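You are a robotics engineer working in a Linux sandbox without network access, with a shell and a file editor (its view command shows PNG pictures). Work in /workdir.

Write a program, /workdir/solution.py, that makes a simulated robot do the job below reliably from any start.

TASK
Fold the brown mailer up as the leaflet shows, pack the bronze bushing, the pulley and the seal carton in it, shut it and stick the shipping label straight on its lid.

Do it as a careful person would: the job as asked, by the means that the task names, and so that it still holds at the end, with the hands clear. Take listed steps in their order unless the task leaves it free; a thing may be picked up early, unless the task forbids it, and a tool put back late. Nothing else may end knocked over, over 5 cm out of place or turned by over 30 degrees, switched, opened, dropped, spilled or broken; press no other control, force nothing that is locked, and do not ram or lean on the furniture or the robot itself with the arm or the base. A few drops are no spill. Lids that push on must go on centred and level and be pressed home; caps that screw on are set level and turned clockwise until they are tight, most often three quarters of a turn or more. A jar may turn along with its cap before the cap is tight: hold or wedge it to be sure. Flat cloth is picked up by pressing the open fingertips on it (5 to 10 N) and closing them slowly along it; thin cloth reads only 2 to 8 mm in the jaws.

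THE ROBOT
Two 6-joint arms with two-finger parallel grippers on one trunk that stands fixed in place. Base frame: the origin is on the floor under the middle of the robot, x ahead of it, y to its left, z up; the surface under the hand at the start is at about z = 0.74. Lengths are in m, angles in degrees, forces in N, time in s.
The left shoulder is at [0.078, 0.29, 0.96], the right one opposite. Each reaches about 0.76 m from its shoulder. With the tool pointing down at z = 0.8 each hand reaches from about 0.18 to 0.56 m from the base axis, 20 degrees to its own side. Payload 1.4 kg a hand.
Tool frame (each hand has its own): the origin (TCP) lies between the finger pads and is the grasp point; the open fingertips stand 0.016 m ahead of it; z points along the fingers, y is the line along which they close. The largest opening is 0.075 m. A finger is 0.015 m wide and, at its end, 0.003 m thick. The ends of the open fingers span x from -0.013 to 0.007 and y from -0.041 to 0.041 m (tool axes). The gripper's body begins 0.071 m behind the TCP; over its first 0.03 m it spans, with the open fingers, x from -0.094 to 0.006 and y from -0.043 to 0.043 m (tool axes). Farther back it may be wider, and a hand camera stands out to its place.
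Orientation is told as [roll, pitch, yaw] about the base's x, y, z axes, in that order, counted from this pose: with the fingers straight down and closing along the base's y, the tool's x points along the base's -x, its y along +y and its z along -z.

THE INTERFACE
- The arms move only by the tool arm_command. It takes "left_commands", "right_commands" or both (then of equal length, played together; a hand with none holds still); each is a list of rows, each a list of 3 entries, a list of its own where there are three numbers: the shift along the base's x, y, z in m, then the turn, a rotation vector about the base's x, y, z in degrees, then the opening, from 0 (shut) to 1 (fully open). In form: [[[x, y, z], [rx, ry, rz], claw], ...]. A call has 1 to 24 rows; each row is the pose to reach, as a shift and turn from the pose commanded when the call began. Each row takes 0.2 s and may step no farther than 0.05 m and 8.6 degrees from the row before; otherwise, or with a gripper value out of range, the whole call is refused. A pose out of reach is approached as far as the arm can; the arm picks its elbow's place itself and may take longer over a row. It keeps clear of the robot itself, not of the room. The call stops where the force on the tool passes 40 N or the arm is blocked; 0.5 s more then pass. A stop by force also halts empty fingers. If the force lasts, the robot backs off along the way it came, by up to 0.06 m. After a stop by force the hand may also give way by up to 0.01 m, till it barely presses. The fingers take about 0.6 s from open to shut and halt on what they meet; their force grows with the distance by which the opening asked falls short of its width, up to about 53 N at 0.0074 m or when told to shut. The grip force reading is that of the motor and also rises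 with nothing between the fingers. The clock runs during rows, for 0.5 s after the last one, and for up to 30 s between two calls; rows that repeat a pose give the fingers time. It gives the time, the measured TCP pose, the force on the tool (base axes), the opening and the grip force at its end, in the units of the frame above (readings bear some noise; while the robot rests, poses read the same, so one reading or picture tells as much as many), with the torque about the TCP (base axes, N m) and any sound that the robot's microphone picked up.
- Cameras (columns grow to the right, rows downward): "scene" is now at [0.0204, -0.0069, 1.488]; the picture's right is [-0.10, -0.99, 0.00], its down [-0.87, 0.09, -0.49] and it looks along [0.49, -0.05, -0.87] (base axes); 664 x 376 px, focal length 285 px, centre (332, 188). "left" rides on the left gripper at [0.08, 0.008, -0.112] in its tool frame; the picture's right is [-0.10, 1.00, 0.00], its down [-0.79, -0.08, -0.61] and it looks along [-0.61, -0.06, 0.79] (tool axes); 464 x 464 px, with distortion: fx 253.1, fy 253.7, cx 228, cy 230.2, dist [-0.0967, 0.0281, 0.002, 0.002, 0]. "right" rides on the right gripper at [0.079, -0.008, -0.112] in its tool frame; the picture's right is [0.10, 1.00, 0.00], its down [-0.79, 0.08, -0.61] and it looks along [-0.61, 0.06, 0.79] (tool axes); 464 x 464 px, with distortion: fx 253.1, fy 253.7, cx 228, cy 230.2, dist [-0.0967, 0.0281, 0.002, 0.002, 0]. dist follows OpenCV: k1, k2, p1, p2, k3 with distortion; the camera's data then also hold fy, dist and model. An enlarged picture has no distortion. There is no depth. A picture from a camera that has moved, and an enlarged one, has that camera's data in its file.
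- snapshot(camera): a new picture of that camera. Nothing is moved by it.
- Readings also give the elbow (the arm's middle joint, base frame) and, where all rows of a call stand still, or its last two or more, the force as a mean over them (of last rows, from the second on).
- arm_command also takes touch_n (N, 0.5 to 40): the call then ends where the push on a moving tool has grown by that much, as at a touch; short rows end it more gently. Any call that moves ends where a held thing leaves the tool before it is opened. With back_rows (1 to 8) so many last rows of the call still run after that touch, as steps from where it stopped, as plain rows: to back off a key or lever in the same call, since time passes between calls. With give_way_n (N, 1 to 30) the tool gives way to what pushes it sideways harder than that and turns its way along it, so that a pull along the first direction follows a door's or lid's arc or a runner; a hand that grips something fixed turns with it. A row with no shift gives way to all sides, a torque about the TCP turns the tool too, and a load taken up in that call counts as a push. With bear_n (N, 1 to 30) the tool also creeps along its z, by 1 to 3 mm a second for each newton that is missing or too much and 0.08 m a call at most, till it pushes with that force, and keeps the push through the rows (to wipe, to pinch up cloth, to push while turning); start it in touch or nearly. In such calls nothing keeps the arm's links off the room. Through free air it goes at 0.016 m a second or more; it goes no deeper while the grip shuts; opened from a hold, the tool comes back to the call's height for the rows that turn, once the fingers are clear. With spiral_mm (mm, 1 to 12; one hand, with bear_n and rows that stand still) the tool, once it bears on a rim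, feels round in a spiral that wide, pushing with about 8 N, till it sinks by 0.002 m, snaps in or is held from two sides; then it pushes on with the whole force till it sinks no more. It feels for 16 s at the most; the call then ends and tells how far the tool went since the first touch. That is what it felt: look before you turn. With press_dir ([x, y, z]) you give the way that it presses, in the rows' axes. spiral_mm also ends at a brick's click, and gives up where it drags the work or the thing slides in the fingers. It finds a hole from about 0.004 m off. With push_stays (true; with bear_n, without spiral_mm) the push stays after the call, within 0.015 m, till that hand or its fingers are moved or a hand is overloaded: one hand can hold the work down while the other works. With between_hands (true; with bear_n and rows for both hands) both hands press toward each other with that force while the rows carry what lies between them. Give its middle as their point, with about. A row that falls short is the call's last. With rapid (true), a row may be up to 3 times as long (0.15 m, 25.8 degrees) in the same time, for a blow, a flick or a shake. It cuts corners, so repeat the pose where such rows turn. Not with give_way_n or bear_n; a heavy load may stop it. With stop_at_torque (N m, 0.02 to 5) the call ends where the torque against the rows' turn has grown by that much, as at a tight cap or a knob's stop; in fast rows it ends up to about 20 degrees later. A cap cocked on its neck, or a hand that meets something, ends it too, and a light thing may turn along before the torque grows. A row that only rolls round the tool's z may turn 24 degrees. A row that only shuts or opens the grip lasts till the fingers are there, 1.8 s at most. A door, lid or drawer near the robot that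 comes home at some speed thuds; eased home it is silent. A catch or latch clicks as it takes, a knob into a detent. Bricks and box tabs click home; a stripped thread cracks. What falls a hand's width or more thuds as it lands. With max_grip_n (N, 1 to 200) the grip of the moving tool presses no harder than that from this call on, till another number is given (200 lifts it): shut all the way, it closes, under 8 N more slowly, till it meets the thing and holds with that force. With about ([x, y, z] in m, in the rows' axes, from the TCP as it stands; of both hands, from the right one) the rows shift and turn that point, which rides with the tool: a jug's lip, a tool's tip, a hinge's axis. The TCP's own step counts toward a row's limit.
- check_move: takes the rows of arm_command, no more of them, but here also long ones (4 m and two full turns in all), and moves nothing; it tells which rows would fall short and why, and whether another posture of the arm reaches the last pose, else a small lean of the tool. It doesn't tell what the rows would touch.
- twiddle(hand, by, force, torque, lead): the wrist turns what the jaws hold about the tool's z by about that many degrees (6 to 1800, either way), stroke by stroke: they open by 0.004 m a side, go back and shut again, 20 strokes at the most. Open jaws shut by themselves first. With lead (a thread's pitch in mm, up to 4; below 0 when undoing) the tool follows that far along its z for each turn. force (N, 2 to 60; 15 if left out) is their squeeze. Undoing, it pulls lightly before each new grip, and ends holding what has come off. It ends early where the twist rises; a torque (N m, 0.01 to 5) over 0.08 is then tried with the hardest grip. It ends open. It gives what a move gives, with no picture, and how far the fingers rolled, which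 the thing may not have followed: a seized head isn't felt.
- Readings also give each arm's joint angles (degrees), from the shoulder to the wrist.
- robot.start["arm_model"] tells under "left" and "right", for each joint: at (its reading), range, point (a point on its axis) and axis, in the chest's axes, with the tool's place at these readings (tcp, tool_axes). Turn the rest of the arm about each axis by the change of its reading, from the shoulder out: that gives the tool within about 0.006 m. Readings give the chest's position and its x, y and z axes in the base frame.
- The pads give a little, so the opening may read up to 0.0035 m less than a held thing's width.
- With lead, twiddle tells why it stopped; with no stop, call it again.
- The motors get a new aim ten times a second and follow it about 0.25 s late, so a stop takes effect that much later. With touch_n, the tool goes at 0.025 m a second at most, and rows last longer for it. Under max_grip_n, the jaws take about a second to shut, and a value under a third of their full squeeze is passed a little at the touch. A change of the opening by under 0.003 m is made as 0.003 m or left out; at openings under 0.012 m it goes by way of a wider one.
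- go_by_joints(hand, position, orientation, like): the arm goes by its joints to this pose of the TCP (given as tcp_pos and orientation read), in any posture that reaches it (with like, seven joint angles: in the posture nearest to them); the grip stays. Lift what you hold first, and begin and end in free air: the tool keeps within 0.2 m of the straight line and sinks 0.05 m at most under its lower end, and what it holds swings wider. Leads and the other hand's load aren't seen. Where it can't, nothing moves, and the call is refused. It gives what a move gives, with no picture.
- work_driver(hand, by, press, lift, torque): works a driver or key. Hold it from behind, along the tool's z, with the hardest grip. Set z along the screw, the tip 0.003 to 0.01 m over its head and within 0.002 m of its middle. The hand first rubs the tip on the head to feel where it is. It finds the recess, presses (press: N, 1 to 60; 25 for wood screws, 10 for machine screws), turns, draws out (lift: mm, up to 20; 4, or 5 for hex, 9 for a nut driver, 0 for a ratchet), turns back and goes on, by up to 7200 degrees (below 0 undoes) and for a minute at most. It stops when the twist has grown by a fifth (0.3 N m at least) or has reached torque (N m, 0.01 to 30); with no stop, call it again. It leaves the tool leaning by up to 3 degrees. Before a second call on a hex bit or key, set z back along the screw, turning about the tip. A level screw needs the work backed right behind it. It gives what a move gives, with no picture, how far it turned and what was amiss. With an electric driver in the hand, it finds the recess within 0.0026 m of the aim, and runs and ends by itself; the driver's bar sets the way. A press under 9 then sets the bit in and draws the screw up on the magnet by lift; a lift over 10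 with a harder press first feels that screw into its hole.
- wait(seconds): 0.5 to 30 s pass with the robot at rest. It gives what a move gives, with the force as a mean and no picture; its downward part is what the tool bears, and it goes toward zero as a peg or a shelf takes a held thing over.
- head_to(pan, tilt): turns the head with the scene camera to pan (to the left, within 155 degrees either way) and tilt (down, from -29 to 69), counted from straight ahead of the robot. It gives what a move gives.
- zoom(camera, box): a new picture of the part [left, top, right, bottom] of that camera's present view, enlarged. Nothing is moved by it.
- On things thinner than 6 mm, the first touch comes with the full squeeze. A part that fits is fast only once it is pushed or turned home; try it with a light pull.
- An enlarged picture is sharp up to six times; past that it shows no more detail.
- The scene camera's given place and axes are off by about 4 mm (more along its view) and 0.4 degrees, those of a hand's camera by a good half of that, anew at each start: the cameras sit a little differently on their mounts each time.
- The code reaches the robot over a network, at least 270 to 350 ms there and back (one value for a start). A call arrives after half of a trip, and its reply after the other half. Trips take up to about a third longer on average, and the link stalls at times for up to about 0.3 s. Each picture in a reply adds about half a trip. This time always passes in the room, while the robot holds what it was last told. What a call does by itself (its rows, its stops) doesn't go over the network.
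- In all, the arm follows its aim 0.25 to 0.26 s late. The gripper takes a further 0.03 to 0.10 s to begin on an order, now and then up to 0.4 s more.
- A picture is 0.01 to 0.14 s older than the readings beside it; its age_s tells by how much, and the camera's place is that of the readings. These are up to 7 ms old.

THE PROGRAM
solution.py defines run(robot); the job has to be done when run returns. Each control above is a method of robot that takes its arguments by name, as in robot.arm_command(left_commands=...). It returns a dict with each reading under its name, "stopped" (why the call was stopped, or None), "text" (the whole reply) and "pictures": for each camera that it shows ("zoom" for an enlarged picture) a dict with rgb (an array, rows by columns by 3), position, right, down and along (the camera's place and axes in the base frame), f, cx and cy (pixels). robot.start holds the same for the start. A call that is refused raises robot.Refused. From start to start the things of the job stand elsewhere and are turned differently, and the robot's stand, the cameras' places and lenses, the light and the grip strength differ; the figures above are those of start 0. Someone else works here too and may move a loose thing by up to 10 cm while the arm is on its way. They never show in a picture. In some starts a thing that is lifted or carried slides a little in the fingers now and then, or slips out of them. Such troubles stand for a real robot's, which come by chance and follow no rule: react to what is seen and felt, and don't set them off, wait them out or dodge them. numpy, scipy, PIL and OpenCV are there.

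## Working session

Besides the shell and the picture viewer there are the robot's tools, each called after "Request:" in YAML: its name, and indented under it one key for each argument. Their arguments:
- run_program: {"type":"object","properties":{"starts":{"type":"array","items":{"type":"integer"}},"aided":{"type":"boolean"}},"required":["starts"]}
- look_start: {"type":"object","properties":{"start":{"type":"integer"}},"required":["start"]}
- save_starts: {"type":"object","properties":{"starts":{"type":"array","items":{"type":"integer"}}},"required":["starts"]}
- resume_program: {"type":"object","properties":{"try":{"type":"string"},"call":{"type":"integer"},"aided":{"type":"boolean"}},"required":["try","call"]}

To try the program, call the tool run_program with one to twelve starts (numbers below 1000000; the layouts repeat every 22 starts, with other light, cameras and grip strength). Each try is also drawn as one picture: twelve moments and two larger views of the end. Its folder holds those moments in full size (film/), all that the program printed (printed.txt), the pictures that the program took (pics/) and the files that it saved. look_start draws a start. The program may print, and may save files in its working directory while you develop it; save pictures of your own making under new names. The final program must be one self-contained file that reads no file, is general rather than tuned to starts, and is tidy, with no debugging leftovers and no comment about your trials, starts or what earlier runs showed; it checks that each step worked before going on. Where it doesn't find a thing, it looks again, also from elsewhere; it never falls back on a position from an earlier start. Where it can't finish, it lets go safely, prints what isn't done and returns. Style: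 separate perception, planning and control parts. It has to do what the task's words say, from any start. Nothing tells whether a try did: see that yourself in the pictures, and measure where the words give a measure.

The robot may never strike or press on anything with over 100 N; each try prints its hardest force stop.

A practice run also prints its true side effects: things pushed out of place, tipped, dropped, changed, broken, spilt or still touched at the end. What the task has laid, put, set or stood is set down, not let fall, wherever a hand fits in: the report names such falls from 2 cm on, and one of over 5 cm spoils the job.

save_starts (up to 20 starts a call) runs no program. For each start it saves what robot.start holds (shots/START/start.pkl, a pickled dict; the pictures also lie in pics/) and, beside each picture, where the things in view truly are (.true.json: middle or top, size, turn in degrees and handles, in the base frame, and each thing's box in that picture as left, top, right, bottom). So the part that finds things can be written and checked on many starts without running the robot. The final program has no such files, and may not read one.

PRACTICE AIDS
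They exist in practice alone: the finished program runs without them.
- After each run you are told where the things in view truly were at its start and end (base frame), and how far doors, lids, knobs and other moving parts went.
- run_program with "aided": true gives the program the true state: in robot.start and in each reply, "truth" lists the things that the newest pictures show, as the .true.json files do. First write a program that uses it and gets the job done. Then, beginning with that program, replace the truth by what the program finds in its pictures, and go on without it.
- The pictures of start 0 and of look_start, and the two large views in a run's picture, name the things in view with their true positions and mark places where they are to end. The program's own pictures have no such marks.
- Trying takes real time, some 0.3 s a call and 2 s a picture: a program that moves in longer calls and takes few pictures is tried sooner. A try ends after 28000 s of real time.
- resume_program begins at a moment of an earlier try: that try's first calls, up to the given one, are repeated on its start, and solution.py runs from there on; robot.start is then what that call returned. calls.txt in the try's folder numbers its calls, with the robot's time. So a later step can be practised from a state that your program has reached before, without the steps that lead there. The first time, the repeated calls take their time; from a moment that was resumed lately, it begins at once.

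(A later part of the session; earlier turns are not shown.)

```bash
cd /workdir && cat src/55_eyes.py src/60_plans.py src/62_strokes.py src/70_steps.py dev/wrap.py
```

```text
# ======================================================================================
# Perception in action: taking the pictures that the estimate needs
# ======================================================================================


class Eyes:
    def __init__(self, rig, belief):
        self.rig, self.belief = rig, belief
        self.overview = None

    def survey(self, pan=0.0, tilt=56.0):
        self.rig.turn_head(pan, tilt)
        self.overview = self.rig.view("scene")
        return self.overview

    def close_view(self, place, radius):
        """An enlarged picture of the scene round a place."""
        camera = self.belief.camera(self.overview)[0]
        size = np.array([camera.width, camera.height])
        half = min(camera.picture["f"] * radius / np.linalg.norm(place - camera.position), camera.height / 2)
        middle = np.clip(camera.project(place), half, size - half)
        return self.rig.view("scene", np.r_[middle - half, middle + half])

    def update(self, views, start=None, reaches=(8, 5, 3, 2)):
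        """Take views into the estimate if the mailer's edges fit them. Returns the share that fitted."""
        mean, cov, matches = fit_edges(self.belief, views, start, reaches)
        if match_share(matches) > 0.6:
            self.belief.mean, self.belief.cov = mean, cov
        return match_share(matches)

    def find_flat_blank(self, near):
        view = self.close_view(near, 0.27)
        _, centre, yaw = search_flat_blank(self.belief, view)
        self.belief.expect_place(0.02, 5, centre, yaw)
        return self.update([view]) > 0.6

    def calibrate_with(self, hand):
        view = self.rig.view(hand)
        return self.update([view], align_hand_view(self.belief, view), (5, 3, 2)) > 0.6


# ======================================================================================
# Planning
# ======================================================================================


def rest_aim(hand, width=0.0):
    """Out of the scene camera's way."""
    side = CHAINS[hand].side
    return Aim(np.array([0.26, 0.50 * side, 0.96]), turn(UP, 20 * side) @ DOWN, width)


def ready_aim(hand, width=0.0):
    return Aim(np.array([0.30, 0.32 * CHAINS[hand].side, 0.95]), DOWN, width)


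def leaning(toward, lean, camera_side):
    """Axes of a tool whose wrist leans from the vertical toward a level direction."""
    level = unit([toward[0], toward[1], 0])
    return turn(np.cross(UP, level), lean) @ tool_axes(-UP, unit([camera_side[0], camera_side[1], 0]))


def free_sweep(arm, start, end, other_balls):
    """Whether an arm keeps off the other one and off whatever may stand on the table between two postures."""
    for joints in np.linspace(start, end, 8):
        balls = arm.chain.balls(joints, 0.0)
        floor = TABLE_Z + np.where(balls[:, 1] < -0.04, 0.11, 0.05)
        if (balls[:, 2] - balls[:, 3] < floor).any() or balls[:, 0].max() > 0.64 or gap_between(balls, other_balls) < 0.05:
            return False
    return True


def calibration_aims(arm, other_arm, mailer, count):
    """Poses from which a hand's camera sees the flat blank, with the joints set as differently as may be."""
    random, options = np.random.default_rng(0), []
    other_balls = other_arm.chain.balls(other_arm.joints, other_arm.width)
    for _ in range(400):
        axes = leaning(random.normal(size=2), random.uniform(0, 55), random.normal(size=2))
        gaze = axes @ [-0.61, 0, 0.79]
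        tip = mailer.at(0, 25, 0) - random.uniform(0.22, 0.36) * gaze + axes @ (FINGERTIP - HAND_CAMERA)
        joints = arm.joints_for(tip, axes) if gaze[2] < -0.6 and tip[2] > TABLE_Z + 0.06 else None
        if joints is not None and arm.chain.margin(joints) > 8 and free_sweep(arm, arm.joints, joints, other_balls):
            options.append((joints, Aim(tip, axes)))
    visited, aims = [arm.joints], []
    while options and len(aims) < count:
        novelty = [min(np.linalg.norm((joints - seen) * [1, 1, 1, 1, 1.5, 0.5]) for seen in visited) for joints, _ in options]
        joints, aim = options.pop(int(np.argmax(novelty)))
        if free_sweep(arm, visited[-1], joints, other_balls):
            visited.append(joints)
            aims.append(aim)
    return aims


TURNING_POINT = np.array([0.0, 35.0, 0.0])  # the middle of the flat blank's outline, in mm


def drag_paths(aims, shift, swing, force):
    """Aims with which two fingertips pressed on the card turn it about their middle and shift it."""
    middle = np.mean([aim.tip for aim in aims.values()], axis=0)
    shares = np.linspace(0, 1, max(3, int(abs(swing) / 10) + 2))
    paths = {}
    for hand, aim in aims.items():
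        tips = np.array([middle + share * shift + turn(UP, share * swing) @ (aim.tip - middle) for share in shares])
        drags = np.gradient(tips, axis=0)
        drags = 0.55 * force * drags / np.maximum(np.linalg.norm(drags, axis=1), 2 * MM)[:, None]
        paths[hand] = [
            Aim(tip, turn(UP, share * swing) @ aim.axes, 0.0, drag - force * UP)
            for share, tip, drag in zip(shares, tips, drags)
        ]
    return paths


def drag_grips(pivot, shift, swing):
    """Where and how the two fingertips are set on the flat blank for a drag."""
    across = turn(UP, -swing / 2) @ [0, 0.1, 0]
    aims = {"left": Aim(pivot + across, DOWN), "right": Aim(pivot - across, DOWN)}
    for hand, path in drag_paths(aims, shift, swing, 0.0).items():
        to_base = CHAINS[hand].base - np.array([aim.tip for aim in path])
        lean = np.interp(np.linalg.norm(to_base, axis=1).max(), [0.40, 0.62], [12, 42])
        aims[hand] = Aim(aims[hand].tip, turn(UP, -swing / 2) @ leaning(to_base.mean(0), lean, to_base.mean(0)), 0.0)
    return aims


class Touch(NamedTuple):
    """A waypoint of a stroke of the shut fingertips, which leaves the tool's attitude to the planner."""
    place: np.ndarray
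    mailers: list  # the shapes that the mailer may have by then
    toward: np.ndarray = NO_PUSH  # the way in which the fingertips face the card
    force: float = 0.0
    back: float = 0.0  # how far the tool is drawn back along its length
    attitudes: np.ndarray = None  # the only tool axes allowed


def sample_attitudes(count=110, steepest=72):
    """Tool axes spread evenly over all leans and rolls."""
    leans = np.degrees(np.arccos(np.linspace(1, cos(steepest), count)))
    return np.array([
        leaning((cos(137.5 * n), sin(137.5 * n)), lean, (cos(roll), sin(roll)))
        for n, lean in enumerate(leans) for roll in range(0, 360, 18)
    ])


ATTITUDES = sample_attitudes()
NEARBY_TURNS = Rotation.from_rotvec(np.random.default_rng(0).normal(0, 5 * DEG, (200, 3))).as_matrix()


def tips_for(touch, axes):
    """The fingertips' middle when their leading corner is at a touch's place."""
    lead = np.tanh(3 * touch.toward @ axes)
    corner = np.stack([1.5 + 5.5 * lead[..., 0], 3 * lead[..., 1], np.full(lead.shape[:-1], touch.back / MM)], -1) * MM
    return touch.place - (axes @ corner[..., None])[..., 0]


def shortfall(room, scale):
    """A cost that grows with the room that is missing, at the worst place and at all of them."""
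    missing = (np.minimum(room, 0) / scale) ** 2
    return 0.7 * missing.max(-1) + 0.3 * missing.sum(-1)


def padded(balls):
    """Balls of an arm, grown by their share of the gap that the two arms keep."""
    return np.concatenate([balls[..., :3], balls[..., 3:] + np.minimum(balls[..., 3:], 0.02)], -1)


def room_to_body(balls):
    """How far balls keep from the plate on which the arms stand."""
    return np.maximum(balls[..., 0] - 0.18, balls[..., 2] - 0.895) - balls[..., 3]


def strain(chain, joints, push):
    """The cost of a push: the soft joints have to be commanded far beyond their posture."""
    bend = chain.push_torques(joints, push) / SERVO_STIFFNESS
    commanded = chain.balls(joints + bend, 0.0)[:-12]
    return ((np.linalg.norm(bend) / (15 * DEG)) ** 2 + shortfall(room_to_body(commanded) + 10 * MM, 3 * MM)
            + (max(4 - chain.margin(joints + bend), 0) / 1.5) ** 2)


class Planner:
    """Finds attitudes and ways that keep an arm within its reach and off everything that it is not to touch."""

    def __init__(self, arms):
        self.arms = arms
        self.things = np.array([[0.0, 0.0, 0.0, 0.0]])  # balls that fill what stands on the table

    def costs(self, hand, tips, axes, width, mailers, others=None):
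        """How bad poses are (under 1: good, over 20: unfit), and their joint readings."""
        arm = self.arms[hand]
        others = self.arms[other(hand)].balls() if others is None else others
        joints = arm.postures(tips, axes)
        margins = arm.chain.margin(joints)
        costs, fit = np.full(len(tips), np.inf), margins > 3
        if not fit.any():
            return costs, joints
        shape = hand_balls(width)
        spare = np.clip(0.12 * (-shape[:, 2] - 4 * MM), 0, 8 * MM)
        costs[fit] = (np.maximum(14 - margins[fit], 0) / 4) ** 2 + 0.5 * (1 + axes[fit, 2, 2])
        balls, links = carried(shape, tips[fit], axes[fit]), arm.chain.link_balls(joints[fit])
        numbers = np.flatnonzero(fit)

        def add(cost):
            """Add to the costs, and drop the poses that have become hopeless."""
            nonlocal numbers, balls, links
            costs[numbers] += cost
            keep = costs[numbers] < 40 + 2 * costs[numbers].min()
            costs[numbers[~keep]] += 1000
            numbers, balls, links = numbers[keep], balls[keep], links[keep]

        def forward():
            return np.concatenate([balls, links[:, :5]], 1)

        def large():
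            return np.concatenate([balls[:, shape[:, 3] > 5 * MM], links], 1)

        add(shortfall(balls[..., 2] - balls[..., 3] - 2 * spare - TABLE_Z, 3 * MM) + shortfall(room_to_body(forward()), 4 * MM)
            + shortfall(0.69 - large()[..., 0] - large()[..., 3], 5 * MM)
            + shortfall(np.linalg.norm(links[:, 5:, :3] - balls[:, -1:, :3], axis=2) - 0.085, 5 * MM))
        rods = [ends @ np.swapaxes(axes[numbers], 1, 2) + tips[numbers, None] for ends in hand_rods(width)]
        add(np.max([shortfall(-m.pierced(*rods), 1.5 * MM) for m in mailers], 0))
        spares = np.r_[spare, [8 * MM] * 5]
        add(np.max([shortfall(m.distance(forward()[..., :3]) - forward()[..., 3] - spares, 3 * MM) for m in mailers], 0))
        add(shortfall(gaps(padded(large()), padded(others[others[:, 3] > 5 * MM])), 6 * MM))
        add(shortfall(gaps(forward(), self.things) - 12 * MM, 3 * MM))
        return costs, joints

    def stroke(self, hand, touches, others=None, start=None):
        """The worst pose's cost and the aims of the best way through the touches."""
        total, postures, history = np.zeros(1), None if start is None else start[None], []
        for touch in touches:
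            axes = ATTITUDES if touch.attitudes is None else touch.attitudes
            tips = tips_for(touch, axes)
            costs, joints = self.costs(hand, tips, axes, 0.0, touch.mailers, others)
            best = np.argsort(costs)[:min(500, (costs < 1000).sum())]
            if len(best) == 0:
                return np.inf, []
            steps = np.zeros((1, len(best))) if postures is None else cdist(postures, joints[best]) / DEG
            steps = (steps / 22) ** 2 + (np.maximum(steps - 28, 0) / 4) ** 2
            ways = total[:, None] + steps
            total, postures = ways.min(0) + costs[best], joints[best]
            history.append((axes[best], ways.argmin(0), costs[best], tips[best], touch))
        aims, worst, index = [], 0.0, total.argmin()
        for axes, before, costs, tips, touch in history[::-1]:
            aims.insert(0, Aim(tips[index], axes[index], 0.0, touch.force * touch.toward))
            worst, index = max(worst, costs[index]), before[index]
        return worst, aims

    def swept(self, hand, aims):
        """The larger balls that an arm fills on its way through aims."""
        arm = self.arms[hand]
        balls = np.vstack([arm.balls(arm.postures(aim.tip, aim.axes), aim.width) for aim in aims])
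        return balls[balls[:, 3] > 5 * MM]

    def hold(self, hand, places, force, mailers, others):
        """Cost and aim of the best way to hold the card down at one of some places while the other arm works."""
        chain, options = CHAINS[hand], []

        def rate(place, axes, count):
            tips = tips_for(Touch(place, None, -UP), axes)
            costs, joints = self.costs(hand, tips, axes, 0.0, mailers, others)
            best = np.argsort(costs)[:min(count, (costs < 1000).sum())]
            costs = costs[best] + self.costs(hand, tips[best] - 0.04 * axes[best, :, 2], axes[best], 0.0, mailers[:1])[0]
            for cost, index in zip(costs, best):
                options.append((cost + strain(chain, joints[index], -force * UP), place, Aim(tips[index], axes[index], 0.0)))
            options.sort(key=lambda option: option[0])

        for place in places:
            rate(place, ATTITUDES[ATTITUDES[:, 2, 2] < -cos(52)], 30)
        for _, place, aim in options[:4]:
            rate(place, NEARBY_TURNS @ aim.axes, 10)
        return (options[0][0], options[0][2]) if options else (np.inf, None)

    def route(self, hand, aim, mailer):
        """Aims between which the arm can swing joint by joint from where it is to another aim."""
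        arm = self.arms[hand]
        here = arm.aim()._replace(push=NO_PUSH)

        def over(point, height):
            return point._replace(tip=np.r_[point.tip[:2], max(point.tip[2], TABLE_Z + height)])

        high = ready_aim(hand, aim.width)
        routes = [[aim]]
        for height in (0.12, 0.19, 0.26):
            routes += [[over(aim, height), aim], [over(here, height), aim], [over(here, height), over(aim, height), aim]]
        routes += [[high, aim], [over(here, 0.19), high, aim], [over(here, 0.19), high, over(aim, 0.19), aim]]
        best = (np.inf, [aim])
        for route in routes:
            corners = [arm.postures(point.tip, point.axes) for point in [here] + route]
            if min(map(arm.chain.margin, corners[1:])) > 3:
                joints = np.vstack([np.linspace(a, b, 10)[1:] for a, b in zip(corners, corners[1:])])[:-1]
                tips, axes = map(np.array, zip(*map(arm.pose_at, joints)))
                cost = self.costs(hand, tips - 8 * MM * UP, axes, max(aim.width, here.width), [mailer])[0].max()
                best = min(best, (cost, route), key=lambda option: option[0])
                if cost < 1:
                    break
        return best


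# ======================================================================================
# The job, step by step
# ======================================================================================


class Job:
    def __init__(self, robot):
        self.belief = Belief()
        self.rig = Rig(robot, self.belief)
        self.eyes = Eyes(self.rig, self.belief)
        self.planner = Planner(self.rig.arms)

    @property
    def mailer(self):
        return self.belief.mailer()

    def get_bearings(self):
        self.rig.swing({hand: rest_aim(hand) for hand in HANDS})
        _, centre, _ = search_flat_blank(self.belief, self.eyes.survey())
        if not self.eyes.find_flat_blank(np.r_[centre, TABLE_Z]):
            raise Failure("the flat mailer was not found")
        for hand in HANDS:
            self.rig.swing({hand: ready_aim(hand)})
            for aim in calibration_aims(self.rig.arms[hand], self.rig.arms[other(hand)], self.mailer, 6):
                self.rig.swing({hand: aim}, hold=3)
                self.eyes.calibrate_with(hand)
            self.rig.swing({hand: ready_aim(hand)})
            self.rig.swing({hand: rest_aim(hand)})

    def press_down(self, aims, force):
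        rig = self.rig
        rig.swing({hand: aim._replace(tip=aim.tip + 0.08 * UP) for hand, aim in aims.items()})
        rig.move_together({hand: [Aim(aim.tip + 0.008 * UP)] for hand, aim in aims.items()}, hold=1)
        rig.move_together({hand: [Aim(aim.tip), Aim(push=-force * UP)] for hand, aim in aims.items()}, step=5 * MM, hold=1)

    def lift_off(self, *hands):
        arms = [self.rig.arms[hand] for hand in hands]
        self.rig.move_together({
            arm.hand: [Aim(arm.pose()[0], push=arm.row.push * UP), Aim(), Aim(arm.pose()[0] + 0.08 * UP)] for arm in arms
        })

    def place_blank(self, middle, yaw, force=8.0):
        """Drag the flat blank with two fingertips till its middle lies at a place and it has a yaw."""

        def error():
            return np.r_[middle - self.mailer.at(*TURNING_POINT)[:2], 0], wrap(yaw - self.mailer.yaw)

        def arrived():
            return np.linalg.norm(error()[0]) < 0.012 and abs(error()[1]) < 4

        for _ in range(7):
            if arrived():
                return
            shift, swing = error()
            aims = drag_grips(self.mailer.on_panel("bottom", *TURNING_POINT[:2], 1.4), shift, np.clip(1.5 * swing, -65, 65))
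            self.press_down(aims, force)
            turned = 0.0
            for _ in range(3):
                shift, swing = error()
                swing = np.clip(swing, -70 - turned, 70 - turned)
                paths = drag_paths(aims, shift, swing, force)
                self.rig.move_together(paths, step=30 * MM, spin=8, hold=1)
                aims, turned = {hand: path[-1] for hand, path in paths.items()}, turned + swing
                self.eyes.find_flat_blank(np.r_[middle, TABLE_Z])
                if arrived() or abs(turned) > 65:
                    break
            self.lift_off(*HANDS)
            self.rig.swing({hand: ready_aim(hand) for hand in HANDS})
            self.eyes.find_flat_blank(np.r_[middle, TABLE_Z])
        raise Failure("the flat mailer could not be brought into place")

    def travel(self, hand, aim):
        cost, route = self.planner.route(hand, aim, self.mailer)
        log('    route', hand, len(route), round(cost, 1))
        for point in route:
            self.rig.swing({hand: point})

    def hold_down(self, hand, aim, force):
        back = -aim.axes[:, 2]
        self.travel(hand, aim._replace(tip=aim.tip + 0.05 * back + 0.02 * UP))
        self.rig.move(hand, Aim(aim.tip + 7 * MM * UP), hold=1)
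        self.rig.move(hand, Aim(aim.tip), Aim(push=-force * UP), step=4 * MM, hold=1)

    def let_go(self, hand):
        aim = self.rig.arms[hand].aim()
        self.rig.move(hand, Aim(), Aim(aim.tip + 8 * MM * UP), Aim(aim.tip - 0.06 * aim.axes[:, 2] + 0.02 * UP))


# ---------------------------------------------------------------- development wrapper
import pickle, time, traceback, inspect
np.set_printoptions(suppress=True, precision=1, linewidth=220)
_log = open('log.txt', 'w')
def log(*a): print(*a, file=_log, flush=True)
SHORT = lambda k: ''.join(w[0] for w in k.replace('brown mailer ', '').replace('lid wing','Wing').replace('wall top','Top').replace('outer wall','Outer').replace('inner wall','Inner').split())
class Dev:
    n = 0; truth = {}; now = {}; marks = {}; views = []; job = None; last = None; npic = 0
class Proxy:
    def __init__(s, robot): s._r = robot; s.start = robot.start; s.note(robot.start)
    def note(s, r):
        Dev.last = r
        for t in r.get('truth') or []: Dev.truth[t['name']] = t
        Dev.now = {t['name'].replace('brown mailer ', ''): t['now'] for t in r.get('truth') or [] if 'now' in t}
    def __getattr__(s, name):
        def call(**kw):
            r = getattr(s._r, name)(**kw); Dev.n += 1; s.note(r)
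            ex = {k: v for k, v in r.items() if not k.startswith(('left_', 'right_', 'chest', 'head', 'truth', 'pict', 'text', 'time', 'left joints', 'right joints')) and v is not None and v != ''}
            ex = {k: v for k, v in ex.items() if not k.startswith('stopped in')}
            if ex: log('   #%d EXTRA' % Dev.n, ex)
            for line in (r.get('text') or '').split('\n'):
                if any(w in line.lower() for w in ('sound', 'click', 'thud', 'hear', 'microph', 'crack')): log('   #%d TEXT' % Dev.n, line)
            return r
        return call
def viewdata(v, rgb=True): return (v.name, {k: x for k, x in v.picture.items() if rgb or k != 'rgb'}, v.joints, v.widths)
def snapshot_state(job):
    ov = job.eyes.overview
    return pickle.dumps(dict(n=Dev.n, truth=Dev.truth, belief=job.belief.__dict__, rows={h: tuple(a.row) for h, a in job.rig.arms.items()},
        reads={h: (a.joints, a.width) for h, a in job.rig.arms.items()}, overview=ov and viewdata(ov, False),
        job={k: v for k, v in job.__dict__.items() if k not in ('belief', 'rig', 'eyes', 'planner')}, things=job.planner.things))
def restore_state(job, blob):
    d = pickle.loads(blob); Dev.n = d['n']; Dev.truth = {**d['truth'], **Dev.truth}; job.belief.__dict__.update(d['belief']); job.__dict__.update(d['job']); job.planner.things = d.get('things', job.planner.things)
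    for h, a in job.rig.arms.items(): a.row = Row(*d['rows'][h]); a.joints, a.width = d['reads'][h]
    if d['overview']:
        n, p, j, w = d['overview']; job.eyes.overview = View(n, dict(p, rgb=np.zeros((376, 664, 3), np.uint8)), j, w)
def mark(name=None):
    Dev.marks[str(Dev.n)] = snapshot_state(Dev.job)
    if name: Dev.marks[name] = Dev.marks[str(Dev.n)]; log('MARK', name, Dev.n)
_play, _view, _update = Rig.play, Rig.view, Eyes.update
def play(s, rows, hold=0, may_slip=0, **o):
    try: return _play(s, rows, hold, may_slip, **o)
    finally:
        mark()
        if getattr(Dev, 'trace', False): ang(); [show(h) for h in rows]
def view(s, name, box=None):
    v = _view(s, name, box); Dev.views.append(dict(view=viewdata(v), n=Dev.n, prior=pickle.dumps(Dev.job.belief.__dict__), truth=Dev.last.get('truth'))); Dev.npic += 1; return v
def update(s, views, *a, **k):
    r = _update(s, views, *a, **k); M = s.belief.mailer()
    Dev.views[-1]['post'] = pickle.dumps(s.belief.__dict__)
    log('  #%d pic%d %s fit %.2f' % (Dev.n, Dev.npic - 1, views[0].name, r), M.origin[:2] * 1e3, '%.1f' % M.yaw, {SHORT(k): round(v) for k, v in M.angles.items() if abs(v) > 1}); return r
Rig.play, Rig.view, Eyes.update = play, view, update
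def show(h, tag=''):
    a = Dev.job.rig.arms[h]; M = Dev.job.mailer; p = a.pose()[0]
    log('    ', tag, h[0], 'tip', M.axes.T @ (p - M.origin) * 1e3, 'lag', M.axes.T @ (a.aim().tip - p) * 1e3, 'F', M.axes.T @ a.force, 'w %.1f' % (a.width * 1e3))
def ang(tag=''):
    m = Dev.truth.get('brown mailer')
    if m: log('  #%d' % Dev.n, tag, m['centre'], m['yaw'], m['tilt'], {SHORT(k): round(v) for k, v in sorted(Dev.now.items()) if abs(v) > 1})
def peek(x=0, y=20, z=40, r=0.2): return Dev.job.eyes.close_view(Dev.job.mailer.at(x, y, z), r)
def run(robot):
    if 'left_tcp_pos' not in robot.start: robot.start.update({k: v for k, v in pickle.load(open('/workdir/shots/0/start.pkl', 'rb')).items() if k != 'truth'})
    job = Dev.job = Job(Proxy(robot)); t = time.time()
    if 'RESUME' in globals(): restore_state(job, RESUME)
    try: exp(job)
    except Exception:
        log(traceback.format_exc()[-900:]); ang('failed'); peek()
    finally:
        pickle.dump(Dev.views, open('views.pkl', 'wb')); pickle.dump(Dev.marks, open('marks.pkl', 'wb')); log('calls', Dev.n, 'real %.0f s' % (time.time() - t))
```

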